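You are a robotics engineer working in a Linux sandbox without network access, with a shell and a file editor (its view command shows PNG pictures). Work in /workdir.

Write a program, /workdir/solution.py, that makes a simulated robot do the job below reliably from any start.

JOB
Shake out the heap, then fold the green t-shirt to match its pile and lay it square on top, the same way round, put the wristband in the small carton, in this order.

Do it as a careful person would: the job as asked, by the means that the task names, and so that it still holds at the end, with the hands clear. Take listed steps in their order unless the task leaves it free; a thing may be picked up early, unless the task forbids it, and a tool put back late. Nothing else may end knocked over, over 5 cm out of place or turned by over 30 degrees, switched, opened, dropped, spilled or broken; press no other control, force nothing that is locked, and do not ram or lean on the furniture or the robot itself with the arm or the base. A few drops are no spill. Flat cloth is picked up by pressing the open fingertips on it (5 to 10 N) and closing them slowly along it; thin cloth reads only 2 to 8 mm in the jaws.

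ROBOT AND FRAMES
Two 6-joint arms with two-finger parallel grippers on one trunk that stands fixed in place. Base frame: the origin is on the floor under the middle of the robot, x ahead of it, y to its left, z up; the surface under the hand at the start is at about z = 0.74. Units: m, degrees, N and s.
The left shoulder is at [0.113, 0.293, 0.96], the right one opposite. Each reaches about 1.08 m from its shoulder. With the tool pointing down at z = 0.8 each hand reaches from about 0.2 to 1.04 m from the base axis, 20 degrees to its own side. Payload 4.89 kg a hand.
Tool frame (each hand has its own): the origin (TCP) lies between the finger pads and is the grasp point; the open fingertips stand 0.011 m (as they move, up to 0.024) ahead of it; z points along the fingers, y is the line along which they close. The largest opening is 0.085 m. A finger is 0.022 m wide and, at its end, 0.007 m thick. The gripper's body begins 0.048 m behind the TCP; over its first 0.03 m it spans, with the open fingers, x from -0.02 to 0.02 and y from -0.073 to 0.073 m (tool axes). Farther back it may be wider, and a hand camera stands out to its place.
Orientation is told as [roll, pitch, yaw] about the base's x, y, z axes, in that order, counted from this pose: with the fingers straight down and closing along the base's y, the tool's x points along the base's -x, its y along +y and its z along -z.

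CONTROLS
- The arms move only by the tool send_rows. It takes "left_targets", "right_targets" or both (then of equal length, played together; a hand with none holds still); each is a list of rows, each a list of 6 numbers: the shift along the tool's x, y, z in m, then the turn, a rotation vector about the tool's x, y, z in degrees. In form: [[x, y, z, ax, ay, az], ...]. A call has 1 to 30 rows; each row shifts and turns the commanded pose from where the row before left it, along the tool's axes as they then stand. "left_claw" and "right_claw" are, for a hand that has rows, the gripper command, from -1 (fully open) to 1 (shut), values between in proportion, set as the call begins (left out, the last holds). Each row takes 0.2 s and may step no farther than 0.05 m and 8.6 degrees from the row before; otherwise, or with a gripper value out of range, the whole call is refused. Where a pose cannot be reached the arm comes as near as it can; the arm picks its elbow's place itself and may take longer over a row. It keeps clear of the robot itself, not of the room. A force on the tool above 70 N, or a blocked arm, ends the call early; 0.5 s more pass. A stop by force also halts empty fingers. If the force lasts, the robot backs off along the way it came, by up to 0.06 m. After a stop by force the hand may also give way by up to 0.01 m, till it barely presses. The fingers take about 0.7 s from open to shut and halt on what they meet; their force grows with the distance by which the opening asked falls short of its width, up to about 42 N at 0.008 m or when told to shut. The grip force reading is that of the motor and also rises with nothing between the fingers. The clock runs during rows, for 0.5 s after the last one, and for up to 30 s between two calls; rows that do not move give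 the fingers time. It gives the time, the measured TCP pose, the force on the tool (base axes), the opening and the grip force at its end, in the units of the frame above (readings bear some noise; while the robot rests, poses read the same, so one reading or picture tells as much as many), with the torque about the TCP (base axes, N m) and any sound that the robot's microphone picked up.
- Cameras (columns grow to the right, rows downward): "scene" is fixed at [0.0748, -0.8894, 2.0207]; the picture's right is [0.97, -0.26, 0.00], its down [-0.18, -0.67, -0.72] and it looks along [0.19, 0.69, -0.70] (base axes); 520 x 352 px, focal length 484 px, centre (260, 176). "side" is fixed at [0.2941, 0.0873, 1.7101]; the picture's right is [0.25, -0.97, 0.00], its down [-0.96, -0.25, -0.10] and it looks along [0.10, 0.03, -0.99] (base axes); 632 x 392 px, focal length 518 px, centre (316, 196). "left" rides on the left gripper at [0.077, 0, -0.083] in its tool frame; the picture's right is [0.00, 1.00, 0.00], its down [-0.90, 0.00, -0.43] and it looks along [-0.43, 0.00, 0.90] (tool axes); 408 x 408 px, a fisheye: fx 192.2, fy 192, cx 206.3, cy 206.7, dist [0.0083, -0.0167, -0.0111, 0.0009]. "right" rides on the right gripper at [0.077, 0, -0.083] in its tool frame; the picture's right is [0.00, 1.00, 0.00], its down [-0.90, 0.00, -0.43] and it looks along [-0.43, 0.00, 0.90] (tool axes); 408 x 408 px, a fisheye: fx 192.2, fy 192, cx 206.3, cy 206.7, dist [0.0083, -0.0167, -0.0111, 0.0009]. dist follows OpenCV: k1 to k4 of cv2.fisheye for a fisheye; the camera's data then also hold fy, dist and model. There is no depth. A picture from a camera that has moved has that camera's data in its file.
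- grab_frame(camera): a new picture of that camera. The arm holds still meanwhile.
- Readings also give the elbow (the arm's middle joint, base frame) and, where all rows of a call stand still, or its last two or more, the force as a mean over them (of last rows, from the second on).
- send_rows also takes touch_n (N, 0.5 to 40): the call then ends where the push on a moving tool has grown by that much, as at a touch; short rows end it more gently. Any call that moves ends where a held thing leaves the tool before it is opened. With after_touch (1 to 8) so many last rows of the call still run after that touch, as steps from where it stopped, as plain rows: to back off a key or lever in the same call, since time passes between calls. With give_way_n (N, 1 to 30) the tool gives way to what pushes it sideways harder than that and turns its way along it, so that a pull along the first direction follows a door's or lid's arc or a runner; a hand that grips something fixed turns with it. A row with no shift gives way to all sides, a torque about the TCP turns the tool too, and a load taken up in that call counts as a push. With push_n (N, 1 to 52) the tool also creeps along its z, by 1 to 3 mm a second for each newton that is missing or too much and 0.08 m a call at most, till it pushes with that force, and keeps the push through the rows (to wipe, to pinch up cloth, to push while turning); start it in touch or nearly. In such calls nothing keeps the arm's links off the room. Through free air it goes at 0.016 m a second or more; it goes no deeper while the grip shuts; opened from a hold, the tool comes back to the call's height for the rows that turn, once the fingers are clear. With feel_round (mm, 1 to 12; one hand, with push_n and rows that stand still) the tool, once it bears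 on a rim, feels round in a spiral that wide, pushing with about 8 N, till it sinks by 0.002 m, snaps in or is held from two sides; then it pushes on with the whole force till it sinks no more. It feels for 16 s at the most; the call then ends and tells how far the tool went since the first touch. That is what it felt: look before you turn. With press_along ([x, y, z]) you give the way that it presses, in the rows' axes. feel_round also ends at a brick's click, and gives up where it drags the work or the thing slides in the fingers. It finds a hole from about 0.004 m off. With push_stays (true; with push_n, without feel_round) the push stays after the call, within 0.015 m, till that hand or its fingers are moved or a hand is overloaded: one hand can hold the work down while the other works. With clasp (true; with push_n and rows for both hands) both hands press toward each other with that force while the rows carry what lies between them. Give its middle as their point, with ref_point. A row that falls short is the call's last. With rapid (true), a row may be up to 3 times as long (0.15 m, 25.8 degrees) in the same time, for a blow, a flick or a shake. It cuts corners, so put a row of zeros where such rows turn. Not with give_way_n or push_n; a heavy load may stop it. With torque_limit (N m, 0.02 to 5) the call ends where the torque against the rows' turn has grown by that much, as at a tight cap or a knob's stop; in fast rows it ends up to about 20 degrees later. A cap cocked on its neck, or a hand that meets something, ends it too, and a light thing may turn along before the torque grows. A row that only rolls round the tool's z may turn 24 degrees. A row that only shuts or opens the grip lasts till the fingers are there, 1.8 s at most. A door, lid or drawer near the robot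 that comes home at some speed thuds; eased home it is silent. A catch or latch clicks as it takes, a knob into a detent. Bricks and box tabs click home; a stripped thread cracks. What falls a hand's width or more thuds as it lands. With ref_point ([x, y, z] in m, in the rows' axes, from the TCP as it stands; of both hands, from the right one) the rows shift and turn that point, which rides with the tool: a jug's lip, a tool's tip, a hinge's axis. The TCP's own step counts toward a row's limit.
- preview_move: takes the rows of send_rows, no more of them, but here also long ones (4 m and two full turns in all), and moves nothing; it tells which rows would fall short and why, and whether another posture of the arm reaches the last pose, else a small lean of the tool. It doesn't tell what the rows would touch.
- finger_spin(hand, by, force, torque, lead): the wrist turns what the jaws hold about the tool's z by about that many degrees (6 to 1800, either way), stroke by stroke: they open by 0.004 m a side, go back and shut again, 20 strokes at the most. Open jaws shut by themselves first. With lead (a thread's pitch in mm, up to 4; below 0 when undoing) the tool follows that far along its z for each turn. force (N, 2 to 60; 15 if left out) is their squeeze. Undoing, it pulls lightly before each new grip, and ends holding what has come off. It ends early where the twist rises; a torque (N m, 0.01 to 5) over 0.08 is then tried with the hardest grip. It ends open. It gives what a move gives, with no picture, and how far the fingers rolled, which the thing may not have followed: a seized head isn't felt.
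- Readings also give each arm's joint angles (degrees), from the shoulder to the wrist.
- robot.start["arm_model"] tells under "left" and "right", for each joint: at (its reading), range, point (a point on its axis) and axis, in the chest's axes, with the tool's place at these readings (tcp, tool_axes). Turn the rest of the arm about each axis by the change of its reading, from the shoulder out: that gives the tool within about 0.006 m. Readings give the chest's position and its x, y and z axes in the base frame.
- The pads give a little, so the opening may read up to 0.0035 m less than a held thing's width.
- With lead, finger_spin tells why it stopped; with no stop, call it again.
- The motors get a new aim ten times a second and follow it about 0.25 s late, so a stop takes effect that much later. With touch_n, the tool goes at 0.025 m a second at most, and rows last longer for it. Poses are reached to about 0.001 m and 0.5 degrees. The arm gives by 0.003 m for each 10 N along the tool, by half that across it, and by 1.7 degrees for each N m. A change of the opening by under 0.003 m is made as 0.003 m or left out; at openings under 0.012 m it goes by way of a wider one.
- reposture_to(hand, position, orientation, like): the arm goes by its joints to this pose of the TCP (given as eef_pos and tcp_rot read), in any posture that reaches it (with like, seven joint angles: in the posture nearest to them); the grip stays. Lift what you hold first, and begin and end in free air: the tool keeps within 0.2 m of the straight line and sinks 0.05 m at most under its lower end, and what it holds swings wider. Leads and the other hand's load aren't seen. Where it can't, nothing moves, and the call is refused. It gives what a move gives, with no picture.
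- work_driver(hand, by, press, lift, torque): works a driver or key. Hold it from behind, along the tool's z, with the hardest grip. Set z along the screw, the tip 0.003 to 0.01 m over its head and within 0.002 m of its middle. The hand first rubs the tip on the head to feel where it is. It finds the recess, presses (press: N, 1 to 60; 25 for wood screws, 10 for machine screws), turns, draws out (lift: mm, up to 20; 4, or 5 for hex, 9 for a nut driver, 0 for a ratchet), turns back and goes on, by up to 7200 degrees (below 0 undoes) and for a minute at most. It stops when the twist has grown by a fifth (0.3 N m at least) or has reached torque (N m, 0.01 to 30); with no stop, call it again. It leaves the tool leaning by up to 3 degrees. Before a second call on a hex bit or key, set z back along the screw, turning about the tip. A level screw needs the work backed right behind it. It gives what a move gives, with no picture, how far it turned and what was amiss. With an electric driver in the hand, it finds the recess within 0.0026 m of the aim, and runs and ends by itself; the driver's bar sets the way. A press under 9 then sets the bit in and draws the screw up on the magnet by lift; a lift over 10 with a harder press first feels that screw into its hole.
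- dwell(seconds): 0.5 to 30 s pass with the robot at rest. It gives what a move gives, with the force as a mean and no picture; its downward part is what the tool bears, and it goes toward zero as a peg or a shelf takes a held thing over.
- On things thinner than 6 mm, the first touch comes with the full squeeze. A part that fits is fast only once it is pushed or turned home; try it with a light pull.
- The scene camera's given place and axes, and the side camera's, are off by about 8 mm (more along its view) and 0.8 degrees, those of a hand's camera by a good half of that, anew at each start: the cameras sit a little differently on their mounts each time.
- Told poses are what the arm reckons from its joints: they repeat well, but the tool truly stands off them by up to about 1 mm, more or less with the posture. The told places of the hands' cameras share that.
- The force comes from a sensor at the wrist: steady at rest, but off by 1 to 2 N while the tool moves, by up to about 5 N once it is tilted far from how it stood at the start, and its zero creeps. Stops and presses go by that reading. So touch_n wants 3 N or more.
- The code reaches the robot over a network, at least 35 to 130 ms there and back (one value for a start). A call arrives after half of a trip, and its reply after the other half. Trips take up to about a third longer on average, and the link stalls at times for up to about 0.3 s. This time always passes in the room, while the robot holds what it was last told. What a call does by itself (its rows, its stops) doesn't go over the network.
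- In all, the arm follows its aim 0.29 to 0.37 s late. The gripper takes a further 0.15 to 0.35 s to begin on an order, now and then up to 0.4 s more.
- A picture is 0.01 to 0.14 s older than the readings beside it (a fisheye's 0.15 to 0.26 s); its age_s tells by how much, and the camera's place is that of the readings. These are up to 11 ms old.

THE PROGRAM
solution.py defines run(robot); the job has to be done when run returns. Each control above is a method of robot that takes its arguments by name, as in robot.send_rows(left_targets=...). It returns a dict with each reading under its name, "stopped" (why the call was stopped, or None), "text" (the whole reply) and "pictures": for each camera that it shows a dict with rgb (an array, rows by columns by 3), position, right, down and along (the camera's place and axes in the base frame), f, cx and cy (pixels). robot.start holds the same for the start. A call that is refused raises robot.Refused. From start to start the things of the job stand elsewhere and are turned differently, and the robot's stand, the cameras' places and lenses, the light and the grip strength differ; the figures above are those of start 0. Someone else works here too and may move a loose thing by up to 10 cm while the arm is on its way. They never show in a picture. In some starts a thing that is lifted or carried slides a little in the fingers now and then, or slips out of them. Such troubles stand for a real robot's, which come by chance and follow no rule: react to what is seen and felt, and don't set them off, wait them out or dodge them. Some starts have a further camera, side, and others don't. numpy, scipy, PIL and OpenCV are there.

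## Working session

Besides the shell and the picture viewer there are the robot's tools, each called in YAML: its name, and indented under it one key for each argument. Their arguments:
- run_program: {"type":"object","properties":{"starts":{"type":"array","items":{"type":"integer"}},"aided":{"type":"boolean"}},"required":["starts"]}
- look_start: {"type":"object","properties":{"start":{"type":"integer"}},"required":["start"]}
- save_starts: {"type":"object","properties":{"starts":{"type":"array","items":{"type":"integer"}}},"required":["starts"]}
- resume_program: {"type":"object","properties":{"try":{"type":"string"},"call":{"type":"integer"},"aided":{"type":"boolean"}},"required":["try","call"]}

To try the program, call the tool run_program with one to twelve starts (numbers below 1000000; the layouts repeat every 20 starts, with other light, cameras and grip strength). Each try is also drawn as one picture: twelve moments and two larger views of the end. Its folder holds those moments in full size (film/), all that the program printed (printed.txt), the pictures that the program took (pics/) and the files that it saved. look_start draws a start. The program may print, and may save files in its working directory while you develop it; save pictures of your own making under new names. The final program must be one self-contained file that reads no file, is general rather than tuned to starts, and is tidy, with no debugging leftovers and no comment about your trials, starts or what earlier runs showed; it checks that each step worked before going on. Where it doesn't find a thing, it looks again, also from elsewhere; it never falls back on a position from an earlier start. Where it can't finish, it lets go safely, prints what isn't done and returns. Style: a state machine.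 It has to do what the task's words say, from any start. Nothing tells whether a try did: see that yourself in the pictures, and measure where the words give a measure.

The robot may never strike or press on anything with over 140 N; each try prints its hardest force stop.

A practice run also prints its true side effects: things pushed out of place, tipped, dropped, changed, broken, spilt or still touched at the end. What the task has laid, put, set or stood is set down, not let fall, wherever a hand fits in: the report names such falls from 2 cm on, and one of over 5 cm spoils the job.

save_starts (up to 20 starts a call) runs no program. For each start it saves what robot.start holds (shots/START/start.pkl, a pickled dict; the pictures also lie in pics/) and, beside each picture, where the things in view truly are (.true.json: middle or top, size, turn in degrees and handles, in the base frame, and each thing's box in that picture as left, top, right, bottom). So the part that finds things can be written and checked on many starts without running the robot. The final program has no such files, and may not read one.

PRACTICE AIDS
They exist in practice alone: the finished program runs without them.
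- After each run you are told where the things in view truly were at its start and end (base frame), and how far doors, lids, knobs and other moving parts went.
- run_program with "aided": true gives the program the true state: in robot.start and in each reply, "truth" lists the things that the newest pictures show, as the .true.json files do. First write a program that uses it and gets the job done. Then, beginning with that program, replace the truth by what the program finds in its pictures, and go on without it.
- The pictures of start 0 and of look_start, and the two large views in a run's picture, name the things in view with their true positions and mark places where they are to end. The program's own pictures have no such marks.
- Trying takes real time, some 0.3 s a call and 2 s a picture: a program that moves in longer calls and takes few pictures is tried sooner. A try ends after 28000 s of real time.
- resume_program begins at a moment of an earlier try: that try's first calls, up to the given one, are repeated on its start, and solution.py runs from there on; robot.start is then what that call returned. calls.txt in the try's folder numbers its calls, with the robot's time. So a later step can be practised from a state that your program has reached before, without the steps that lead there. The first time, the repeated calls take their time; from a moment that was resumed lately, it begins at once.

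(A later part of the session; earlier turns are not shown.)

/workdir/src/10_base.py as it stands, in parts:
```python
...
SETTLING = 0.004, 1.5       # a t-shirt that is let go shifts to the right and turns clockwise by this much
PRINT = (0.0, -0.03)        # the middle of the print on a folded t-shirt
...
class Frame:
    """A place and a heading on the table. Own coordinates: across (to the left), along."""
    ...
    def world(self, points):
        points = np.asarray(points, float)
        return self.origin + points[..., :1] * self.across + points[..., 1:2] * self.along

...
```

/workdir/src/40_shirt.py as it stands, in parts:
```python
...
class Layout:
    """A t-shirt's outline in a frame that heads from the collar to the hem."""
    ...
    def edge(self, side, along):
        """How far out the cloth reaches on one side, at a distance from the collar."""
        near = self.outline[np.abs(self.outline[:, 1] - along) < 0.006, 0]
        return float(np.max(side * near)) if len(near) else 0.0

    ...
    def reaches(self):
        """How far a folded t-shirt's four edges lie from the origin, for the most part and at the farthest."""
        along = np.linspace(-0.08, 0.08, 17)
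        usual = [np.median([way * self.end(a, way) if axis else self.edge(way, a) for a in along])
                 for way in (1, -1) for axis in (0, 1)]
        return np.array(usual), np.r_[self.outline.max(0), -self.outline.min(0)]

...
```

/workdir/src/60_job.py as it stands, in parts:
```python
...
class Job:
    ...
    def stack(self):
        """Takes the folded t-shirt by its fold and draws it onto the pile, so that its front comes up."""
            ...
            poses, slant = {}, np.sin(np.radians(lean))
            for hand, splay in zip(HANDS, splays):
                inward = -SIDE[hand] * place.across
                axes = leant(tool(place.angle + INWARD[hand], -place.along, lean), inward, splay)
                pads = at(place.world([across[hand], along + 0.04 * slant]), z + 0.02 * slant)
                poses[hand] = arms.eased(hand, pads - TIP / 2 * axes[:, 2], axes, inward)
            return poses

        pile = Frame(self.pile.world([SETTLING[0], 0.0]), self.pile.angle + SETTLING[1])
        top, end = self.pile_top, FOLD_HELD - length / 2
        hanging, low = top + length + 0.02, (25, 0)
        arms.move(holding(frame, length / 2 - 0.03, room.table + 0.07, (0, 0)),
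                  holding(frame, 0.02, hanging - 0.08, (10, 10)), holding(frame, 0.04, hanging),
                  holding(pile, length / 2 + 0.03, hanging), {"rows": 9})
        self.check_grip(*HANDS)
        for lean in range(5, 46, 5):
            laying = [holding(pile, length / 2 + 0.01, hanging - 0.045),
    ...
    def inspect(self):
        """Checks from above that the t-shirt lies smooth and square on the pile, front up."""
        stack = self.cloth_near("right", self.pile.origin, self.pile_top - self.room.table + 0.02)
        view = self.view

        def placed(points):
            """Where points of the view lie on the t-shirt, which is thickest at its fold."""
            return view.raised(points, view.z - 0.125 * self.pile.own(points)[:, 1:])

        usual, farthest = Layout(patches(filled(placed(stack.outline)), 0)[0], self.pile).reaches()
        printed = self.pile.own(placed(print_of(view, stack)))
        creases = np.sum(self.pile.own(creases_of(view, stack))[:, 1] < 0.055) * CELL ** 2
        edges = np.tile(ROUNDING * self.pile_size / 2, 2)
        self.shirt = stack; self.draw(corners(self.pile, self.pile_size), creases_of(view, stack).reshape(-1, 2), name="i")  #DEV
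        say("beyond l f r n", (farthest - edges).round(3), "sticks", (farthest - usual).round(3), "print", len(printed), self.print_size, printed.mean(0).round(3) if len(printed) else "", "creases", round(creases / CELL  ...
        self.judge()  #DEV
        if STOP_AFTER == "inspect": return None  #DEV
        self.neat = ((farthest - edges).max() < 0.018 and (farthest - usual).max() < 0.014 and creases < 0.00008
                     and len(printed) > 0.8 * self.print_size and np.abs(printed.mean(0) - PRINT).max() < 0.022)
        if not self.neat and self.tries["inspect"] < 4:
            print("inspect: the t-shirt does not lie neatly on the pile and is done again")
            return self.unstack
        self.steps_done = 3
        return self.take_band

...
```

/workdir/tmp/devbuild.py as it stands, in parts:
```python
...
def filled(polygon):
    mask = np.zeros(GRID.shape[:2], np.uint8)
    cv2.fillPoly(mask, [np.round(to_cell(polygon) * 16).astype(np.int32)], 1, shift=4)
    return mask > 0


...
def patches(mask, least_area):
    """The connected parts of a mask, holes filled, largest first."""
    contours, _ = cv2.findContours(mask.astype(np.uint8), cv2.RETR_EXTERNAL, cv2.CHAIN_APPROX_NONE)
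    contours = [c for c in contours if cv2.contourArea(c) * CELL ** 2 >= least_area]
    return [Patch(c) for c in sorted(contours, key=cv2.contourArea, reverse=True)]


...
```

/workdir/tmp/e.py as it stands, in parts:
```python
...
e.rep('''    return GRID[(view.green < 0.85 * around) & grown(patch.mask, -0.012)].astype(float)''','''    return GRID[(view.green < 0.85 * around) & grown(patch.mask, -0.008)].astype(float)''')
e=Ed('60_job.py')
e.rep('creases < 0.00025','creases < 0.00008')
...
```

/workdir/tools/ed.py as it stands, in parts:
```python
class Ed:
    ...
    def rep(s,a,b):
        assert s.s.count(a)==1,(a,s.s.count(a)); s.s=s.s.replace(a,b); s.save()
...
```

```bash
cd /workdir; cat src/10_base.py src/40_shirt.py src/50_things.py src/15_dev.py src/55_exp.py
```

```text
"""Shakes out a heaped t-shirt, folds it, lays it on its pile and then puts the wristband in the carton.

The t-shirt is shaken and drawn out until it lies on its face, spread by its shoulders, smoothed, folded at
both sides and across, and turned onto the pile so that its collar and print come up. All places come from
the hands' cameras. Job is the state machine; a step that fails lets go and has the table looked at anew.
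"""
import time, pickle  #DEV
from collections import Counter
from contextlib import suppress

import cv2
import numpy as np
from scipy import ndimage
from scipy.spatial.transform import Rotation

HANDS = ("left", "right")
SIDE = {"left": 1.0, "right": -1.0}
AHEAD = {"left": 0.0, "right": 0.0}         # the hands' yaws, the jaws closing sideways
INWARD = {"left": -90.0, "right": 90.0}     # the jaws closing lengthwise, the cameras on the outside
UP = np.array([0.0, 0.0, 1.0])
TOOL_DOWN = np.diag([-1.0, 1.0, -1.0])
MAX_OPENING = 0.085
TIP = 0.023                 # fingertips ahead of the TCP, jaws half shut or more
OPEN_TIP, SHUT_TIP = 0.011, 0.0245
CAMERA_OUT = 0.077          # a hand's camera stands out this far along the tool's x
GIVE = 0.0003               # the arm's give along the tool, m per N
PINCH = 0.045               # the opening from which an edge of cloth is pinched
TRUST = 0.3                 # the share by which a reading at rest corrects the pose that the rows add up to
TAUT = 2.0                  # the pull at which cloth counts as taut, N
FAST = 0.085                # the length of a row through free air
TABLE_DEPTH = 0.80
SHELF_DEPTH, SHELF_HEIGHT = 0.25, 0.56      # the shelf on the far wall, over the table
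FREE_BEHIND = 0.24          # free room behind the robot's middle
THING_HEIGHT = 0.05         # of the wristband and of the carton
LEAST_PILE = 0.04           # the height of two folded t-shirts
ROUNDING = 1.04             # how much larger the pile is than its top, which the camera sees
TUG = 0.035                 # how far a t-shirt is drawn by its hem to smooth it
WIDER = 0.016               # the creases lie this far outside the pile's top, as the cloth narrows when it is carried
TAPER = 2.0                 # the sides are folded in further toward the hem, which so stays hidden, degrees
FOLD_ALLOWANCE = (0.018, -0.008), (0.026, 0.008)    # what a crease takes up, at the sleeve and at the hem
ARC = (0.12, 0.4, 0.0), (0.4, 0.8, 0.3), (0.65, 0.7, 0.7), (0.9, 0.25, 1.0), (1.0, 0.0, 1.0)    # way, rise, lean
HEM_SHORT = 0.05            # the hem is laid this far short of the shoulders
HEM_SPAN, FOLD_SPAN = 0.13, 0.15                    # the hands' distance on the hem and on the last fold
FOLD_PINCH = dict(opening=PINCH, inset=0.015, height=0.0055, lean=20, least=0.0055)     # takes all layers
FOLD_HELD = 0.019           # how far within the last fold the pads hold it
SETTLING = 0.004, 1.5       # a t-shirt that is let go shifts to the right and turns clockwise by this much
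PRINT = (0.0, -0.03)        # the middle of the print on a folded t-shirt
PATIENCE = {"assess": 110, "shake": 45, "pull_apart": 45, "spread": 30, "tug": 30, "fold_side": 16}    # else 8
STEPS = ("shaking out the heap", "folding the t-shirt", "laying it on its pile", "putting the wristband in the carton")


def say(*a):  #DEV
    with open("log.txt", "a") as f: print(*a, file=f)  #DEV


# ------------------------------------------------------------------ geometry

def unit(v):
    v = np.asarray(v, float)
    return v / (np.linalg.norm(v) + 1e-12)


def heading(degrees):
    return np.array([np.cos(np.radians(degrees)), np.sin(np.radians(degrees))])


def bearing(v):
    return float(np.degrees(np.arctan2(v[1], v[0])))


def wrap(degrees, period=360.0):
    return (degrees + period / 2) % period - period / 2


def at(xy, z):
    return np.array([xy[0], xy[1], z], float)


def turn(axis, degrees):
    return Rotation.from_rotvec(unit(axis) * np.radians(degrees)).as_matrix()


def tool(yaw=0.0, point=None, lean=0.0):
    """Tool axes: fingers down and turned by yaw, then leant to point toward a level direction."""
    axes = turn(UP, yaw) @ TOOL_DOWN
    return axes if point is None else leant(axes, point, lean)


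def leant(axes, point, lean):
    return turn(np.cross(at(point, 0.0), UP), lean) @ axes


class Frame:
    """A place and a heading on the table. Own coordinates: across (to the left), along."""

    def __init__(self, origin, angle):
        self.origin, self.angle = np.array(origin[:2], float), float(angle)
        self.along, self.across = heading(angle), heading(angle + 90)

    def world(self, points):
        points = np.asarray(points, float)
        return self.origin + points[..., :1] * self.across + points[..., 1:2] * self.along

    def own(self, points):
        d = np.asarray(points, float)[..., :2] - self.origin
        return np.stack([d @ self.across, d @ self.along], -1)


def resample(line, spacing):
    line = np.asarray(line, float)
    s = np.r_[0, np.cumsum(np.linalg.norm(np.diff(line, axis=0), axis=1))]
    t = np.linspace(0, s[-1], max(int(s[-1] / spacing), 1) + 1)
    return np.stack([np.interp(t, s, line[:, k]) for k in range(line.shape[1])], 1)


# ------------------------------------------------------------- shirt outline

# Half of the flat shirt, from the middle of the collar's top: across, and along toward the hem.
NECK, COLLAR, SEAM, ARM = (0.0, 0.016), (0.055, 0.0), (0.145, 0.050), (0.190, 0.076)
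CUFF_TOP, CUFF_LOW, HEM = (0.259, 0.129), (0.208, 0.199), (0.168, 0.472)
ARMPIT = (0.168, 0.186)  #DEV
NECKLINE = [NECK, (0.022, 0.014), (0.042, 0.008), COLLAR]
SHOULDER_WEIGHTS = np.array([3.0, 1.0, 1.0])     # of the misfits of the neckline and the two shoulders


def mirrored(points, side=-1.0):
    return np.asarray(points, float) * [side, 1.0]


def traced(half, spacing=0.008):
    """Points and outward normals along a piece of the outline and its mirror image."""
    line = resample(np.vstack([mirrored(half)[:0:-1], half]), spacing)
    tangent = np.gradient(line, axis=0)
    tangent /= np.linalg.norm(tangent, axis=1, keepdims=True)
    return line, np.stack([tangent[:, 1], -tangent[:, 0]], 1)


def snapped(patch, frame, points, slack=0.006, rounds=12):
    """The frame moved so that the given own points come onto the patch's outline."""
    for _ in range(rounds):
        world = frame.world(points)
        gap = patch.distance(world)
        slope = np.stack([patch.distance(world + d) - patch.distance(world - d)
                          for d in np.eye(2) * CELL], 1) / (2 * CELL)
        arm = world - frame.origin
        rows = np.c_[slope, arm[:, 0] * slope[:, 1] - arm[:, 1] * slope[:, 0]]
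        weighted = rows.T / (1 + (gap / slack) ** 2) ** 2
        step = -np.linalg.solve(weighted @ rows + np.diag([0.3, 0.3, 0.003]), weighted @ gap)
        frame = Frame(frame.origin + step[:2], frame.angle + np.degrees(step[2]))
    return frame


def misfit(patch, world, normals, gap=0.02, angle=30.0):
    """0 for a point that lies on the outline and faces its way, 1 for one that is off by gap or by angle."""
    slope = [patch.distance(world + 0.004 * d) - patch.distance(world - 0.004 * d)
             for d in (normals[..., ::-1] * [-1, 1], normals)]
    return np.minimum(np.abs(patch.distance(world)) / gap + np.abs(np.degrees(np.arctan2(*slope))) / angle, 1.0)


def find_shoulders(patch):
    """The frame in which collar and shoulders best fit the outline, and the misfit of the three."""
    points, normals = traced(NECKLINE + [SEAM, ARM])
    parts = [np.abs(points[:, 0]) < 0.065, points[:, 0] >= 0.065, points[:, 0] <= -0.065]

    def rate(costs):
        return np.stack([costs[..., part].mean(-1) for part in parts], -1)

    def turned(vectors, angle):
        c, s = np.cos(angle)[..., None], np.sin(angle)[..., None]
        return np.stack([vectors[:, 1] * c - vectors[:, 0] * s, vectors[:, 1] * s + vectors[:, 0] * c], -1)

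    line = patch.outline
    chord = (np.roll(line, -12, 0) - np.roll(line, 12, 0))[::2]
    angles = np.arctan2(chord[:, 1], chord[:, 0]) + np.pi / 2
    inward = np.c_[np.cos(angles), np.sin(angles)]
    angles += np.pi * (patch.distance(line[::2] + 0.01 * inward) > patch.distance(line[::2] - 0.01 * inward))
    angles = (angles[:, None] + np.radians([-16, -8, 0, 8, 16])).ravel()
    origins = np.repeat(line[::2], 5, 0) - NECK[1] * np.c_[np.cos(angles), np.sin(angles)]
    coarse = rate(misfit(patch, origins[:, None] + turned(points, angles), turned(normals, angles), 0.04, 60.0))
    rank, body, best = 2 * coarse[:, 0] + coarse[:, 1:].min(1) + 0.5 * coarse[:, 1:].max(1), body_line(patch), None
    if body:
        across, along = body.own(origins).T
        rank += 9 * ((np.abs(across) > 0.025) | (along > 0) | (np.abs(wrap(np.degrees(angles) - body.angle)) > 15))
    for k in np.argsort(rank)[:16]:
        frame = snapped(patch, Frame(origins[k], np.degrees(angles[k])), points)
        costs = [misfit(patch, frame.world(points[parts[0]]), frame.world(normals[parts[0]]) - frame.origin).mean()]
        grips = []
        for side, part in ((1, parts[1]), (-1, parts[2])):
            hinge = mirrored(COLLAR, side)
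            swung = [Frame(frame.world(hinge), frame.angle + swing) for swing in range(-15, 16, 3)]
            fits = [misfit(patch, f.world(points[part] - hinge), f.world(normals[part]) - f.origin).mean()
                    for f in swung]
            costs.append(min(fits))
            grips.append(swung[int(np.argmin(fits))])
        if best is None or costs @ SHOULDER_WEIGHTS < best[1] @ SHOULDER_WEIGHTS:
            best = frame, np.array(costs), grips
    return best


class Layout:
    """A t-shirt's outline in a frame that heads from the collar to the hem."""

    def __init__(self, patch, frame):
        self.patch, self.frame = patch, frame
        self.points, self.outline = frame.own(patch.points), frame.own(patch.outline)
        self.size = np.ptp(self.outline, axis=0)

    def edge(self, side, along):
        """How far out the cloth reaches on one side, at a distance from the collar."""
        near = self.outline[np.abs(self.outline[:, 1] - along) < 0.006, 0]
        return float(np.max(side * near)) if len(near) else 0.0

    def end(self, across, way=1.0):
        """Where the cloth ends toward the hem, or toward the collar, at a distance from the middle."""
        near = self.outline[np.abs(self.outline[:, 0] - across) < 0.006, 1]
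        return way * float(np.max(way * near)) if len(near) else 0.0

    def middles(self, alongs):
        """Points halfway between the two sides."""
        return np.array([[(self.edge(1, along) - self.edge(-1, along)) / 2, along] for along in alongs])

    def reaches(self):
        """How far a folded t-shirt's four edges lie from the origin, for the most part and at the farthest."""
        along = np.linspace(-0.08, 0.08, 17)
        usual = [np.median([way * self.end(a, way) if axis else self.edge(way, a) for a in along])
                 for way in (1, -1) for axis in (0, 1)]
        return np.array(usual), np.r_[self.outline.max(0), -self.outline.min(0)]

    def sleeve(self, side):
        """The share of a sleeve that lies outside the body."""
        shape = np.array([(0.18, 0.07), CUFF_TOP, CUFF_LOW, (0.18, 0.19)], np.float32)
        out = (side * self.points[:, 0] > 0.18) & (self.points[:, 1] < 0.24)
        return out.sum() * CELL ** 2 / cv2.contourArea(shape)

    def is_wide(self):
        """Whether the t-shirt points away, and has both sleeves out and its full width down to the hem."""
        halves = np.array([[self.edge(side, along) for side in (1, -1)] for along in (0.24, 0.34, 0.44)])
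        say("flat?", round(self.frame.angle), np.round(halves.ravel(), 3), round(-self.shortfall(), 3), np.round([self.sleeve(1), self.sleeve(-1)], 2))  #DEV
        return (abs(self.frame.angle) < 20 and min(self.sleeve(1), self.sleeve(-1)) > 0.55
                and np.abs(halves - HEM[0]).max() < 0.02 and halves.sum(1).min() > 0.315)

    def shortfall(self):
        """How much of the t-shirt's length is lost in ridges or turned under."""
        top = np.vstack([mirrored([SEAM, COLLAR]), [NECK, COLLAR, SEAM]])
        hem = np.median([self.end(across) for across in top[:, 0]])
        return HEM[1] - hem + np.mean([self.end(across, -1) - along for across, along in top])

    def cuff(self, side):
        """The outermost point of a sleeve."""
        line = self.outline[self.outline[:, 1] < 0.24]
        reach = side * line[:, 0]
        return self.patch.nearest(self.frame.world(line[reach > reach.max() - 0.008].mean(0)))


def spread_layout(patch, collar):
    """The layout of a t-shirt that lies spread out, along the line from its collar to the middle of its lower half."""
    layout = Layout(patch, Frame(collar, bearing(patch.centre - collar)))
    middle = layout.frame.world(layout.middles(np.linspace(0.28, 0.42, 8)).mean(0))
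    return Layout(patch, Frame(collar, bearing(middle - collar)))


def centred(patch, frame, alongs):
    """The layout along the line that runs halfway between the two sides, at these distances from a frame's origin."""
    middles = Layout(patch, frame).middles(alongs)
    slope, offset = np.polyfit(middles[:, 1], middles[:, 0], 1)
    return Layout(patch, Frame(frame.world([offset, 0.0]), frame.angle + np.degrees(np.arctan(slope))))


def body_line(patch):
    """The middle line of a t-shirt whose lower half lies at its full width and points away, else None."""
    alongs = np.linspace(0.0, 0.16, 9)
    layout = centred(patch, centred(patch, Frame(patch.centre, 0.0), alongs).frame, alongs)
    widths = np.array([layout.edge(1, along) + layout.edge(-1, along) for along in alongs])
    return layout.frame if np.abs(widths - 2 * HEM[0]).max() < 0.025 else None


def folded_layout(patch):
    """The layout of a t-shirt with its sides folded in, from its middle and along its middle line."""
    frame, size = boxed(patch.outline)
    return centred(patch, frame, np.linspace(0.05 - size[1] / 2, size[1] / 2 - 0.03, 12))


# ------------------------------------------------------ table, pile and carton

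def table_edges(view):
    """The near and the left edge of the table, from the steps in brightness."""
    grey = np.where(view.seen & ~grown(view.cloth(), 0.01), np.log(view.blue + 0.1), np.inf)
    xs, ys = GRID[:, 0, 0], GRID[0, :, 1]

    def drops(lines):
        counts = np.isfinite(lines).sum(1)
        profile = np.where(counts > 20, np.sort(lines, 1)[np.arange(len(lines)), counts // 3], np.nan)
        return np.nan_to_num(np.roll(profile, 3) - np.roll(profile, -3))

    step = drops(grey[:, np.abs(ys - view.eye[1]) < 0.3]) * ((xs > 0.14) & (xs < 0.36))
    first = np.argmax(step > 0.5 * step.max())
    near = float(xs[first + np.argmax(step[first:first + 6])])
    step = -drops(grey[(xs > near + 0.02) & (xs < near + 0.4)].T) * ((ys > 0.45) & (ys < 0.7))
    return near, float(ys[np.argmax(step)])


def boxed(points):
    """The smallest rectangle round points: a frame at its middle that heads away, and its sizes."""
    centre, _, angle = cv2.minAreaRect(np.asarray(points, np.float32))
    frame = Frame(centre, wrap(angle, 90.0))
    return frame, np.ptp(frame.own(points), axis=0)


def corners(frame, size):
    return frame.world(np.array([[1, 1], [-1, 1], [-1, -1], [1, -1]]) * np.asarray(size) / 2)


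def band_mask(view):
    warm = np.minimum(view.red, view.green)
    mask = (view.blue < 0.55 * warm) & (view.green > 0.78 * view.red) & (view.red > 0.85 * view.green) & (warm > 0.12)
    return cv2.morphologyEx(mask.astype(np.uint8), cv2.MORPH_CLOSE, disc(0.008)) > 0


def carton_mask(view):
    return ((view.green < 0.82 * view.red) & (view.blue < 0.68 * view.red) & (view.green > 0.45 * view.red)
            & (view.red > 0.12))


def print_of(view, patch):
    """The points of the pale print that lie within a patch of cloth."""
    around = grown(patch.mask, 0.03) & ~patch.mask
    pale = view.red > 0.5 * (np.median(view.red[patch.mask]) + np.median(view.red[around]))
    return GRID[pale & grown(patch.mask, -0.012)].astype(float)


def creases_of(view, patch):
    """The points within a patch of cloth that lie in narrow shadows."""
    plain = np.minimum(view.green, np.median(view.green[patch.mask]))
    around = cv2.morphologyEx(plain, cv2.MORPH_CLOSE, disc(0.01))
    return GRID[(view.green < 0.85 * around) & grown(patch.mask, -0.008)].astype(float)


def height_between(first, second, region):
    """The height of a level, patterned region, from two views of it."""
    points = GRID[filled(region)].astype(float)
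    heights = first.z + np.arange(-0.05, 0.06, 0.001)
    own = sample(first.red, points)
    scores = [np.corrcoef(own, sample(second.red, second.lowered(first.raised(points, z), z)))[0, 1] for z in heights]
    return float(heights[np.argmax(scores)])


ARM_MODEL = {'left': {'at': [-22.56, -27.4, 0.0, 123.3, 95.87, 89.98, -22.54], 'range': [[-170.0, 170.0], [-95.0, 112.0], [0.0, 0.0], [2.0, 164.0], [-66.0, 273.0], [-170.0, 170.0], [-175.0, 175.0]], 'point': [[0.06, 0.42, 0.0], [0.113, 0.2926, 0.0], [0.113, 0.2926, 0.0], [-0.1179, 0.3385, 0.3773], [0.2421, 0.4881, 0.3371], [0.2909, 0.3708, 0.3371], [0.3832, 0.4091, 0.237]], 'axis': [[0.0, 0.0, -1.0], [-0.3837, 0.9235, 0.0], [0.0, 0.0, 0.0], [-0.3837, 0.9235, 0.0], [0.3837, -0.9235, 0.0], [0.9235, 0.3837, -0.0005], [0.0003, 0.0005, 1.0]], 'slides': [False, False, False, False, False, False, False], 'tcp': [0.3832, 0.4091, 0.095], 'tool_axes': [[-1.0, -0.0004, 0.0003], [-0.0004, 1.0, -0.0005], [-0.0003, -0.0005, -1.0]]}, 'right': {'at': [22.91, 16.59, 0.0, 90.71, 107.36, 90.0, 22.92], 'range': [[-170.0, 170.0], [-95.0, 112.0], [0.0, 0.0], [2.0, 164.0], [-66.0, 273.0], [-170.0, 170.0], [-175.0, 175.0]], 'point': [[0.06, -0.42, 0.0], [0.0063, -0.2929, 0.0], [0.0063, -0.2929, 0.0], [0.169, -0.3663, 0.4073], [0.5138, -0.2206, 0.2908], [0.4644, -0.1036, 0.2908], [0.5566, -0.0647, 0.1909]], 'axis': [[0.0, 0.0, 1.0], [-0.3893, 0.9211, 0.0], [0.0, 0.0, 0.0], [-0.3893, 0.9211, 0.0], [0.3893, -0.9211, 0.0], [-0.9211, -0.3893, -0.0011], [0.001, 0.0004, -1.0]], 'slides': [False, False, False, False, False, False, False], 'tcp': [0.5567, -0.0646, 0.0488], 'tool_axes': [[-1.0, 0.0002, -0.001], [0.0002, 1.0, 0.0004], [0.001, 0.0004, -1.0]]}}  #DEV
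LAYOUTS = [[0.3832, 0.4091, 1.0549], [0.3897, 0.4027, 1.0241], [0.4582, 0.323, 1.0887], [0.459, 0.3215, 1.0991], [0.4316, 0.3576, 1.1061], [0.3797, 0.4126, 1.0722], [0.3986, 0.3938, 1.1127], [0.4005, 0.3921, 1.0831], [0.4692, 0.3652, 1.0887], [0.3862, 0.407, 1.0261], [0.4207, 0.3701, 1.0473], [0.4431, 0.4112, 1.0912], [0.4031, 0.3894, 1.0558], [0.3678, 0.4954, 1.0465], [0.3945, 0.3979, 1.0675], [0.3753, 0.4172, 1.0678], [0.412, 0.3797, 1.0277], [0.4893, 0.3888, 1.0689], [0.4342, 0.3543, 1.0527], [0.5193, 0.371, 1.0295]]  #DEV
RESUME_FROM, RESUME_STATE, STOP_AFTER = "", None, None  #DEV
TIME_CAP = 600  #DEV
def variant(number, resumed):  #DEV
    import os, json  #DEV
    if resumed:  #DEV
        names = sorted(os.listdir("/workdir/tmp/queue"))  #DEV
        if not names: return {}  #DEV
        chosen = json.load(open("/workdir/tmp/queue/" + names[0])); os.remove("/workdir/tmp/queue/" + names[0])  #DEV
        return chosen  #DEV
    return json.load(open("/workdir/tmp/variants.json")).get(str(number), {})  #DEV
```

```bash
cd /workdir; cat tmp/t49.py; cat tmp/t50.py; cat tmp/t40.py; cat tools/build.py; cat tools/ed.py
```

```text
# all stack pictures (accepted and rejected) with crease counts for several rims
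import sys,os,glob; sys.path.insert(0,'/workdir/tools')
from mock import *
from montage import montage
globals().update(G); R=[]
for run in sys.argv[1:]:
  for d in sorted(glob.glob(f'/workdir/runs/{run}_*')):
    F=[r for r in sorted(glob.glob(d+'/pics/*_right.png')) if '/000_' not in r]
    v0=TopView(load(F[0]),0.781); p=[p for p in sorted(patches(v0.cloth(),0.03),key=lambda p:p.centre[1])][0]
    fr,size=boxed(p.outline); fr=centred(p,fr,np.linspace(-0.08,0.08,17)).frame
    pics=[F[i+1] for i in range(3,len(F)-1) if abs(load(F[i])['position'][2]-1.183)<0.008 and load(F[i])['position'][1]>-0.2]
    for f in pics:
      c=load(f); v=TopView(c,0.801); s=min(patches(v.cloth(),0.008),key=lambda p:np.linalg.norm(p.centre-fr.origin))
      placed=lambda q:v.raised(q,v.z-0.125*fr.own(q)[:,1:])
      us,fa=Layout(patches(filled(placed(s.outline)),0)[0],fr).reaches(); ed=np.tile([0.1075,0.122],2)
      plain=np.minimum(v.green,np.median(v.green[s.mask])); around=cv2.morphologyEx(plain,cv2.MORPH_CLOSE,disc(0.01))
      n=[int(np.sum(fr.own(GRID[(v.green<k*around)&grown(s.mask,-r)].astype(float))[:,1]<0.055)) for k,r in ((0.85,0.012),(0.85,0.008),(0.88,0.008))]
      a=np.stack(np.meshgrid(np.linspace(0.15,-0.15,200),np.linspace(0.15,-0.15,200)),-1)
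      w=fr.world(a); col,row,_=project(c,np.dstack([w,0.801-0.125*np.clip(a[...,1],-0.12,0.12)]).astype('f4'))
      im=cv2.remap(np.asarray(c['rgb'])[:,:,::-1].copy(),col.astype('f4'),row.astype('f4'),cv2.INTER_CUBIC)
      LL=Layout(patches(filled(placed(s.outline)),0)[0],fr); E=np.array([[LL.edge(sd,a) for a in np.linspace(-0.08,0.08,33)] for sd in (1,-1)]); n=[n[1],int(round(1000*np.abs(E[:,2:]-E[:,:-2]).max())),(1000*np.ptp(E,axis=1)).round().astype(int).tolist()]
      R.append((n,d[-3:]+('' if f==F[-1] else 'x'),(1000*(fa-us)).round().astype(int),(1000*(fa-ed)).round().astype(int),im))
R.sort(key=lambda r:-r[0][1])
for r in R: print(*r[:4])
cv2.imwrite('/workdir/tmp/m.png',montage([r[4] for r in R[:16]],8,['%s %d %d'%(r[1],*r[0][:2]) for r in R[:16]]))
import sys,os,glob; sys.path.insert(0,'/workdir/tools')
from mock import *
globals().update(G); G['say']=lambda *a:None
for run in sys.argv[1:]:
  A=[];P=[]
  for d in sorted(glob.glob(f'/workdir/runs/{run}_*')):
    if 'Not done' in open(d+'/printed.txt').read(): continue
    F=[r for r in sorted(glob.glob(d+'/pics/*_right.png')) if '/000_' not in r]
    v0=TopView(load(F[-3]),0.781); p=[p for p in sorted(patches(v0.cloth(),0.03),key=lambda p:p.centre[1])][0]
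    fr,size=boxed(p.outline); fr=centred(p,fr,np.linspace(-0.08,0.08,17)).frame
    import re
    v=TopView(load(F[-1]),0.801); s=min(patches(v.cloth(),0.008),key=lambda p:np.linalg.norm(p.centre-fr.origin))
    placed=lambda q:v.raised(q,v.z-0.125*fr.own(q)[:,1:])
    L=Layout(patches(filled(placed(s.outline)),0)[0],fr); al=np.linspace(-0.1,0.08,10)
    E=np.array([[L.edge(sd,a) for a in al] for sd in (1,-1)]); P.append(E)
    mid=np.degrees(np.polyfit(al,(E[0]-E[1])/2,1)[0]); ac=np.linspace(-0.08,0.08,9)
    near=-np.degrees(np.polyfit(ac,[L.end(a,-1) for a in ac],1)[0])
    A.append((mid,near))
  A=np.array(A); print(run,'mid',A[:,0].round(1),A[:,0].mean().round(1),'\n    near',A[:,1].round(1),A[:,1].mean().round(1)); print((1000*np.mean(P,0)).round())
# pile before / stack after, top-down, from an unaided run's own pictures
import sys,os,glob; sys.path.insert(0,'/workdir/tools')
from mock import *
from montage import montage
globals().update(G)
os.chdir('/workdir/tmp/mock'); ims=[];lab=[]
for run in sys.argv[1:]:
  for d in sorted(glob.glob(f'/workdir/runs/{run}_*'),key=lambda d:int(d.split('start')[1])):
    if "Not done" in open(d+"/printed.txt").read(): continue
    R=sorted(glob.glob(d+'/pics/*_right.png')); R=[r for r in R if '/000_' not in r]
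    v0=TopView(load(R[0]),0.781); p=[p for p in sorted(patches(v0.cloth(),0.03),key=lambda p:p.centre[1])][0]
    fr,size=boxed(p.outline); fr=centred(p,fr,np.linspace(-0.08,0.08,17)).frame
    v=TopView(load(R[-1]),0.801); s=min(patches(v.cloth(),0.008),key=lambda p:np.linalg.norm(p.centre-fr.origin))
    placed=lambda q:v.raised(q,v.z-0.125*fr.own(q)[:,1:])
    us,fa=Layout(patches(filled(placed(s.outline)),0)[0],fr).reaches(); ed=np.tile([0.1075,0.122],2)
    pr=fr.own(placed(print_of(v,s)))
    print(d.split('/')[-1],'usual',(1000*(us-ed)).round(),'farthest',(1000*(fa-ed)).round(),'size',(1000*(us[:2]+us[2:])).round(),'print',(1000*pr.mean(0)).round(),'creases',np.sum(fr.own(creases_of(v,s))[:,1]<0.055))
    a=np.stack(np.meshgrid(np.linspace(0.16,-0.16,300),np.linspace(0.16,-0.16,300)),-1)
    c=load(R[-1]); w=fr.world(a); col,row,_=project(c,np.dstack([w,0.801-0.125*np.clip(a[...,1],-0.12,0.12)]).astype('f4'))
    im=cv2.remap(np.asarray(c['rgb'])[:,:,::-1].copy(),col.astype('f4'),row.astype('f4'),cv2.INTER_CUBIC)
    k=lambda x:int(round(150-x/0.32*300)); cv2.rectangle(im,(k(0.1075),k(0.122)),(k(-0.1075),k(-0.122)),(0,0,255),1)
    ims.append(im); lab.append(d.split('start')[1])
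cv2.imwrite('/workdir/tmp/m.png',montage(ims,4,lab))
import glob,sys,re
final='final' in sys.argv
out=[]
for f in sorted(glob.glob('/workdir/src/[0-9]*.py')):
    for l in open(f):
        t=l.rstrip('\n')
        if t.endswith('#DEV'):
            if not final: out.append(t)
        elif t.endswith('#FINAL'):
            if final: out.append(t[:-6].rstrip())
        else: out.append(t)
s='\n'.join(out)+'\n'
if final:
    s=re.sub(r'\n{4,}','\n\n\n',s); s=re.sub(r'\n\n\n(    )',r'\n\n\1',s).lstrip('\n')
open(sys.argv[2] if len(sys.argv)>2 else '/workdir/solution.py','w').write(s)
compile(s,'s','exec'); print(len(s.split('\n')),'lines')
class Ed:
    def __init__(s,p): s.p='/workdir/src/'+p; s.s=open(s.p).read()
    def rep(s,a,b):
        assert s.s.count(a)==1,(a,s.s.count(a)); s.s=s.s.replace(a,b); s.save()
    def between(s,a,b,new):
        assert s.s.count(a)==1,(a,s.s.count(a))
        i=s.s.index(a); j=s.s.index(b,i); s.s=s.s[:i]+new+s.s[j:]; s.save()
    def save(s): open(s.p,'w').write(s.s)
```

```bash
cd /workdir; cat > tmp/e60.py <<'EOF'
import sys; sys.path.insert(0,'/workdir/tools')
from ed import Ed
e=Ed('10_base.py')
e.rep('SETTLING = 0.004, 1.5       # a t-shirt that is let go shifts to the right and turns clockwise by this much',
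      'SETTLING = 0.004            # a t-shirt that is let go shifts to the right by this much')
e=Ed('60_job.py')
e.rep('pile = Frame(self.pile.world([SETTLING[0], 0.0]), self.pile.angle + SETTLING[1])','pile = Frame(self.pile.world([SETTLING, 0.0]), self.pile.angle)')
e.rep('''        usual, farthest = Layout(patches(filled(placed(stack.outline)), 0)[0], self.pile).reaches()
''','''        layout = Layout(patches(filled(placed(stack.outline)), 0)[0], self.pile)
        usual, farthest = layout.reaches()
''')
e.rep('''        self.neat = ((farthest - edges).max() < 0.018 and (farthest - usual).max() < 0.014 and creases < 0.00008
                     and len(printed) > 0.8 * self.print_size and np.abs(printed.mean(0) - PRINT).max() < 0.022)
''','''        square = (farthest - edges).max() < 0.018 and (farthest - usual).max() < 0.014 and layout.largest_step() < 0.008
        front_up = len(printed) > 0.8 * self.print_size and np.abs(printed.mean(0) - PRINT).max() < 0.022
        self.neat = square and front_up and creases < 0.00008
''')
e=Ed('40_shirt.py')
e.rep('''    def sleeve(self, side):
''','''    def largest_step(self):
        """The largest step in a folded t-shirt's sides, as where a corner of a lower layer shows."""
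        edges = np.array([[self.edge(side, along) for along in np.linspace(-0.08, 0.08, 33)] for side in (1, -1)])
        return np.abs(edges[:, 2:] - edges[:, :-2]).max()

    def sleeve(self, side):
''')
EOF
python tmp/e60.py; python tmp/t49.py 039 036 035 | head -30; cat tmp/t14b.py | head -40; cat tmp/dry.py | head -60
```

```text
[29, 11, [18, 7]] 180 [10  8  5  7] [ 4  5  3 10]
[0, 7, [13, 8]] 176 [9 7 7 5] [-1  6 -3  1]
[0, 7, [17, 4]] 164 [9 7 2 4] [-1  3 -7  3]
[0, 6, [25, 2]] 172 [ 9 12  1  5] [  7   9 -10   1]
[0, 5, [16, 5]] 188 [11  9  3  3] [-2  3  1  0]
[73, 5, [18, 4]] 232x [9 5 1 3] [-2 -8 -3 11]
[4, 5, [18, 9]] 279 [ 7 10  1  1] [ -5  -2 -11   1]
[11, 4, [24, 4]] 185 [ 8 13  1  3] [12  7 -7 -1]
[0, 4, [19, 6]] 179 [8 9 3 4] [ 7  7 -1 -4]
[0, 4, [20, 5]] 253 [9 9 2 6] [ 3  5 -9  2]
[0, 4, [26, 6]] 163 [8 9 4 2] [13 12 -4  0]
[0, 4, [24, 4]] 166 [11 11  1  5] [11  7 -9  1]
[12, 4, [16, 8]] 168 [9 7 3 3] [ 4 11  0  3]
[0, 3, [7, 11]] 182 [3 7 5 3] [-2 11  5  3]
[0, 3, [11, 9]] 183x [ 7 16  6  1] [-6 16  0 -2]
[0, 3, [22, 7]] 183 [9 6 3 5] [10  6  0 -2]
[0, 3, [17, 6]] 184 [6 9 2 6] [-2 11 -2  4]
[0, 3, [18, 6]] 186 [6 6 2 7] [15  0  1  8]
[0, 3, [17, 2]] 187x [11 15  1  5] [ 7 12 -4  6]
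[0, 3, [19, 8]] 187 [8 4 1 4] [10  2 -2  3]
[0, 3, [18, 12]] 189 [6 9 6 4] [ 9 11  6  9]
[0, 3, [8, 7]] 173 [4 9 1 6] [2 8 3 7]
[0, 3, [13, 3]] 174 [ 5 11  2  6] [ 8 11 -7 14]
[0, 3, [7, 8]] 178 [3 4 5 6] [-6  1 -8  2]
[0, 3, [18, 7]] 232 [ 9 12  2  2] [-4  1 -7  1]
[0, 3, [9, 7]] 237x [6 7 2 5] [-9 13  0  0]
[0, 3, [20, 5]] 237 [ 9 10  2  8] [-2 12 -4  5]
[0, 3, [14, 11]] 160 [3 8 5 5] [ 5 11  3  4]
[0, 3, [4, 11]] 162 [2 9 4 1] [-8  4 -1 -2]
[0, 3, [13, 6]] 165 [5 8 4 3] [-2  9 -6  0]
# kinematic dry run of the folding, stacking and band states over extreme layouts
import sys,os,glob,json; sys.path.insert(0,'/workdir/tools')
from mock import *
globals().update(G)
os.chdir('/workdir/tmp/mock')
def poly(fr,half): return patches(filled(fr.world(np.vstack([half,mirrored(half)[::-1]]))),0)[0]
class V: 
    colour=np.zeros(GRID.shape[:2]+(3,))
def trial(near,mid,pile,yaw,ang=0,dy=0):
    for f in glob.glob('*'): os.remove(f)
    global GAP; GAP=[]
    m=Mock(10,[]); m.gaps=GAP; m.grab_frame=lambda camera: dict(pictures={camera:None}); J=Job(m); J.draw=lambda *a,**k:None; J.arms.truth=None
    J.room.near,J.room.far,J.room.left=near,near+0.8,mid+0.59; J.middle=mid
    J.things=np.array([[0.5,mid+0.28]]); J.pile,J.pile_size,J.pile_top=Frame(pile,yaw),np.array([0.209,0.233]),0.781
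    J.arms.move({h:J.look_pose(h) for h in HANDS},step=FAST)
    fr=Frame((J.room.front+0.09,mid+dy),ang); half=np.array(NECKLINE+[SEAM,ARM,CUFF_TOP,CUFF_LOW,ARMPIT,HEM]); strip=np.array(NECKLINE+[(0.105,0.028),(0.105,0.472)])
    flat=poly(fr,half); one=patches(filled(fr.world(np.vstack([strip,mirrored(half)[::-1]]))),0)[0]
    seq=[one,poly(fr,strip),poly(fr,strip),poly(fr,np.array([(0.105,0),(0.105,0.235)]))]
    J.find_shirt=lambda *a: seq.pop(0); J.find_pile=lambda: True
    J.layout=Layout(flat,fr); J.tug(); J.sides=[1,-1]; st=J.fold_side
    try:
        while st.__name__!='inspect': name=st.__name__; st=st()
        res='ok'
    except Setback as e:
        import traceback; res=f"{name} {J.sides}: {e} "+" ".join("%s:%d"%(f.name,f.lineno) for f in traceback.extract_tb(e.__traceback__)[1:])
    print([round(min(g for g,t in GAP[a:b]),3) for a,b in ((0,len(GAP)),)],min(GAP)[1],near,mid,pile,yaw,ang,res,[l for l in open('log.txt').read().split('\n') if l.startswith(('lean','hands'))])
for a in [(0.18,-0.04,(0.35,-0.429),3),(0.18,-0.04,(0.363,-0.447),7),(0.23,-0.045,(0.41,-0.46),7),(0.18,-0.04,(0.365,-0.44),-5),(0.18,-0.04,(0.365,-0.44),10),(0.23,-0.01,(0.44,-0.42),26),(0.23,-0.04,(0.445,-0.455),-8),(0.285,-0.04,(0.475,-0.46),0),(0.285,0.055,(0.475,-0.35),0),(0.285,0.055,(0.475,-0.35),0,5),(0.285,-0.04,(0.475,-0.46),0,-5)]: trial(*a)
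# kinematic dry run of shake / pull_apart / spread / unstack / band over extreme layouts
import sys,os,glob; sys.path.insert(0,'/workdir/tools')
from mock import *
globals().update(G)
os.chdir('/workdir/tmp/mock')
def job(near,mid,left=None):
    m=Mock(10,[]); m.grab_frame=lambda camera: dict(pictures={camera:None}); J=Job(m); J.draw=lambda *a,**k:None; J.arms.truth=None; J.number=0
    J.room.near,J.room.far,J.room.left=near,near+0.8,left or mid+0.6; J.middle=mid
    J.pile,J.pile_size,J.pile_top=Frame((near+0.19,mid-0.41),0),np.array([0.209,0.233]),0.781; J.things=np.array([[near+0.1,mid+0.3]])
    J.arms.move({h:J.look_pose(h) for h in HANDS},step=FAST); return J
def line(near,mid,L): return lambda *a: patches(filled(np.array([near+0.47,mid-0.41])+np.array([[0,0],[0.05,0.2],[0.03,L],[-0.05,0.2]])),0)[0]
for near,mid,left in ((0.23,-0.034,0.54),(0.17,-0.05,0.54),(0.178,-0.055,0.53),(0.285,0.07,0.64),(0.295,-0.03,0.535)):
    out=[]
    for ang in (-60,-30,0,30,60):
      for dx in (0.2,0.3,0.42):
        J=job(near,mid,left); f=Frame(np.array([J.room.front+dx,mid])-0.13*heading(ang),ang)
        J.grips={h:(f.world(mirrored(SEAM,SIDE[h])),f.along) for h in HANDS}
        try: J.spread()
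        except Setback as e: out.append(f'spread {ang} {dx}:{e}')
    for L in (0.42,0.5,0.58):
        J=job(near,mid,left); J.find_shirt=line(near,mid,L); J.grips={'right':(np.array([near+0.25,mid]),heading(30))}
        try: J.shake()()
        except Setback as e: out.append(f'pull {L}:{e}')
    for dx in (0.03,0.15,0.35,0.55):
      for dy in (-0.25,0,0.15,0.25,0.32):
        bad=[]
        for ang in range(0,180,30):
            J=job(near,mid,left); J.find_shirt=line(near,mid,0.3); J.grips={'right':(np.array([near+dx,mid+dy]),heading(ang))}
            if not J.arms.can({'left':J.aside()},*descent(J.pinch_poses(J.grips,AHEAD),0.11),margin=0.015): bad.append(f'{ang}na'); continue
            try: J.shake()
            except Setback as e: bad.append(f'{ang}:{str(e)[4:30]}')
        if bad: out.append(f'shake {dx} {dy}: {bad}')
    J=job(near,mid,left); J.find_shirt=line(near,mid,0.3); J.arms.holds=lambda h: True
    try: J.unstack()
    except Setback as e: out.append(f'un:{e}')
    print(near,mid); print('\n'.join('   '+o for o in out))
```

```bash
cd /workdir; python tools/build.py dev tmp/devbuild.py; (timeout 500 python tmp/t14b.py 2>&1 | tail -15) ; python tools/build.py final; grep -n "DEV\|say(\|pickle" solution.py; awk 'length>120' solution.py; python -m pyflakes solution.py 2>&1 | head
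```

```text
1427 lines
[np.float64(0.01)] (23, 4, [0.56, 0.01, 1.15]) 0.18 -0.04 (0.35, -0.429) 3 0 ok ["hands ('left', 'right') 45", "hands ('right', 'left') 45", 'lean 30']
[np.float64(0.01)] (23, 4, [0.56, 0.01, 1.15]) 0.18 -0.04 (0.363, -0.447) 7 0 ok ["hands ('left', 'right') 45", "hands ('right', 'left') 45", 'lean 25']
[np.float64(0.023)] (24, 4, [0.56, 0.01, 1.15]) 0.23 -0.045 (0.41, -0.46) 7 0 ok ["hands ('left', 'right') 45", "hands ('right', 'left') 45", 'lean 10']
[np.float64(0.01)] (23, 4, [0.56, 0.01, 1.15]) 0.18 -0.04 (0.365, -0.44) -5 0 ok ["hands ('left', 'right') 45", "hands ('right', 'left') 45", 'lean 20']
[np.float64(0.01)] (23, 4, [0.56, 0.01, 1.15]) 0.18 -0.04 (0.365, -0.44) 10 0 ok ["hands ('left', 'right') 45", "hands ('right', 'left') 45", 'lean 25']
[np.float64(0.012)] (23, 4, [0.56, 0.04, 1.15]) 0.23 -0.01 (0.44, -0.42) 26 0 ok ["hands ('left', 'right') 45", "hands ('right', 'left') 45", 'lean 5']
[np.float64(0.01)] (23, 4, [0.56, 0.01, 1.15]) 0.23 -0.04 (0.445, -0.455) -8 0 ok ["hands ('left', 'right') 45", "hands ('right', 'left') 45", 'lean 5']
[np.float64(0.015)] (23, 4, [0.59, 0.01, 1.15]) 0.285 -0.04 (0.475, -0.46) 0 0 ok ["hands ('left', 'right') 45", "hands ('right', 'left') 45", 'lean 5']
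[np.float64(0.012)] (35, 4, [0.59, 0.11, 1.15]) 0.285 0.055 (0.475, -0.35) 0 0 ok ["hands ('left', 'right') 45", "hands ('right', 'left') 45", 'lean 5']
[np.float64(0.023)] (35, 4, [0.59, 0.1, 1.15]) 0.285 0.055 (0.475, -0.35) 0 5 ok ["hands ('right', 'left') 45", "hands ('right', 'left') 45", 'lean 5']
[np.float64(0.011)] (36, 4, [0.59, 0.01, 1.15]) 0.285 -0.04 (0.475, -0.46) 0 -5 ok ["hands ('left', 'right') 45", "hands ('right', 'left') 25", 'lean 5']
1330 lines
python3.13: No module named pyflakes
```

```bash
cd /workdir; timeout 550 python tmp/dry.py 2>&1 | tail -40; cat tools/mock.py | head -30
```

```text
0.23 -0.034
   shake 0.03 0.32: ['90na']
   shake 0.15 0.32: ['30:arms would meet', '60:arms would meet']
   shake 0.35 0.32: ['0na', '30na', '60na', '90na', '120na', '150na']
   shake 0.55 0.32: ['90:arms would meet']
   un:the cloth was missed
0.17 -0.05
   shake 0.03 0.25: ['0na', '30na', '60na', '90na', '120na', '150na']
   shake 0.03 0.32: ['0na', '30na', '60na', '90na', '120na', '150na']
   shake 0.35 0.32: ['0na', '30na', '60na', '90na', '120na', '150na']
   shake 0.55 0.32: ['90:arms would meet']
   un:the cloth was missed
0.178 -0.055
   shake 0.03 0.25: ['30na', '60na', '90na', '120na', '150na']
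   shake 0.03 0.32: ['0na', '30na', '60na', '90na', '120na', '150na']
   shake 0.35 0.32: ['0na', '30na', '60na', '90na', '120na', '150na']
   shake 0.55 0.32: ['90:arms would meet']
   un:the cloth was missed
0.285 0.07
   shake 0.35 0.25: ['90na']
   shake 0.55 0.25: ['0na', "30:right hand can't reach [0.", "60:right hand can't reach [0.", '90na', '120na']
   shake 0.55 0.32: ['0na', '30na', '60na', '90na', '120na', '150na']
   un:the cloth was missed
0.295 -0.03
   shake 0.15 0.32: ['0:arms would meet', '30:arms would meet', '60:arms would meet', '90:arms would meet', '120:arms would meet']
   shake 0.35 0.32: ['0:arms would meet', '30na', '60na', '90na', '120na', '150na']
   shake 0.55 0.25: ["0:right hand can't reach [0."]
   shake 0.55 0.32: ['0na', '90na']
   un:the cloth was missed
# kinematic mock robot: replays given pictures
import sys,pickle,os,numpy as np
sys.path.insert(0,'/workdir/tools')
from cam import load
from scipy.spatial.transform import Rotation as Rot
G={}; exec(open('/workdir/tmp/devbuild.py').read(),G)
class Mock:
    class Refused(Exception): pass
    def __init__(s,layout,pics):
        s.start=pickle.load(open(f'/workdir/shots/{layout}/start.pkl','rb')); s.r={k:v for k,v in s.start.items() if k!='pictures'}
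        s.A=G['Arms'](s,G['Room']()); s.pose=dict(s.A.pose); s.q={h:s.A.angles(h) for h in G['HANDS']}; s.pics=list(pics); s.t=0
    def reply(s,stop=None):
        for h in s.pose:
            p,R=s.pose[h]; s.r[h+'_eef_pos']=p.tolist(); s.r[h+'_tcp_rot']=Rot.from_matrix(R@G['TOOL_DOWN']).as_euler('xyz',degrees=True).tolist()
            q=s.q[h]; s.r[h+'_joint angles']=[q[0],q[1],0,*q[2:]]
        s.r['time_s']=s.t; s.r['stopped']=stop; s.r['text']=''; return dict(s.r)
    def send_rows(s,**k):
        stop=None; track={h:[s.q[h]] for h in s.pose}
        for h in s.pose:
            rows=k.get(h+'_targets')
            if not rows: continue
            assert len(rows)<=30
            for r in rows:
                m=3 if k.get('rapid') else 1
                assert np.linalg.norm(r[:3])<=0.05*m and np.linalg.norm(r[3:])<=8.6*m,r
                p,R=s.pose[h]; s.pose[h]=(p+R@r[:3],R@Rot.from_rotvec(r[3:],degrees=True).as_matrix())
                s.q[h]=s.A.arm[h].solve(*s.pose[h],s.q[h]); assert s.q[h] is not None; track[h].append(s.q[h])
                if 'touch_n' in k and s.pose[h][0][2]<(0.8055 if s.pose[h][0][1]<-0.3 and s.pose[h][0][0]<0.62 else 0.765): stop='touch'; break
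            if h+'_claw' in k: s.r[h+'_gripper_width']=max((1-k[h+'_claw'])/2*0.085,0.008 if "touch_n" in k or s.pose[h][0][2]<0.78 else 0)
            n=len(rows)
```

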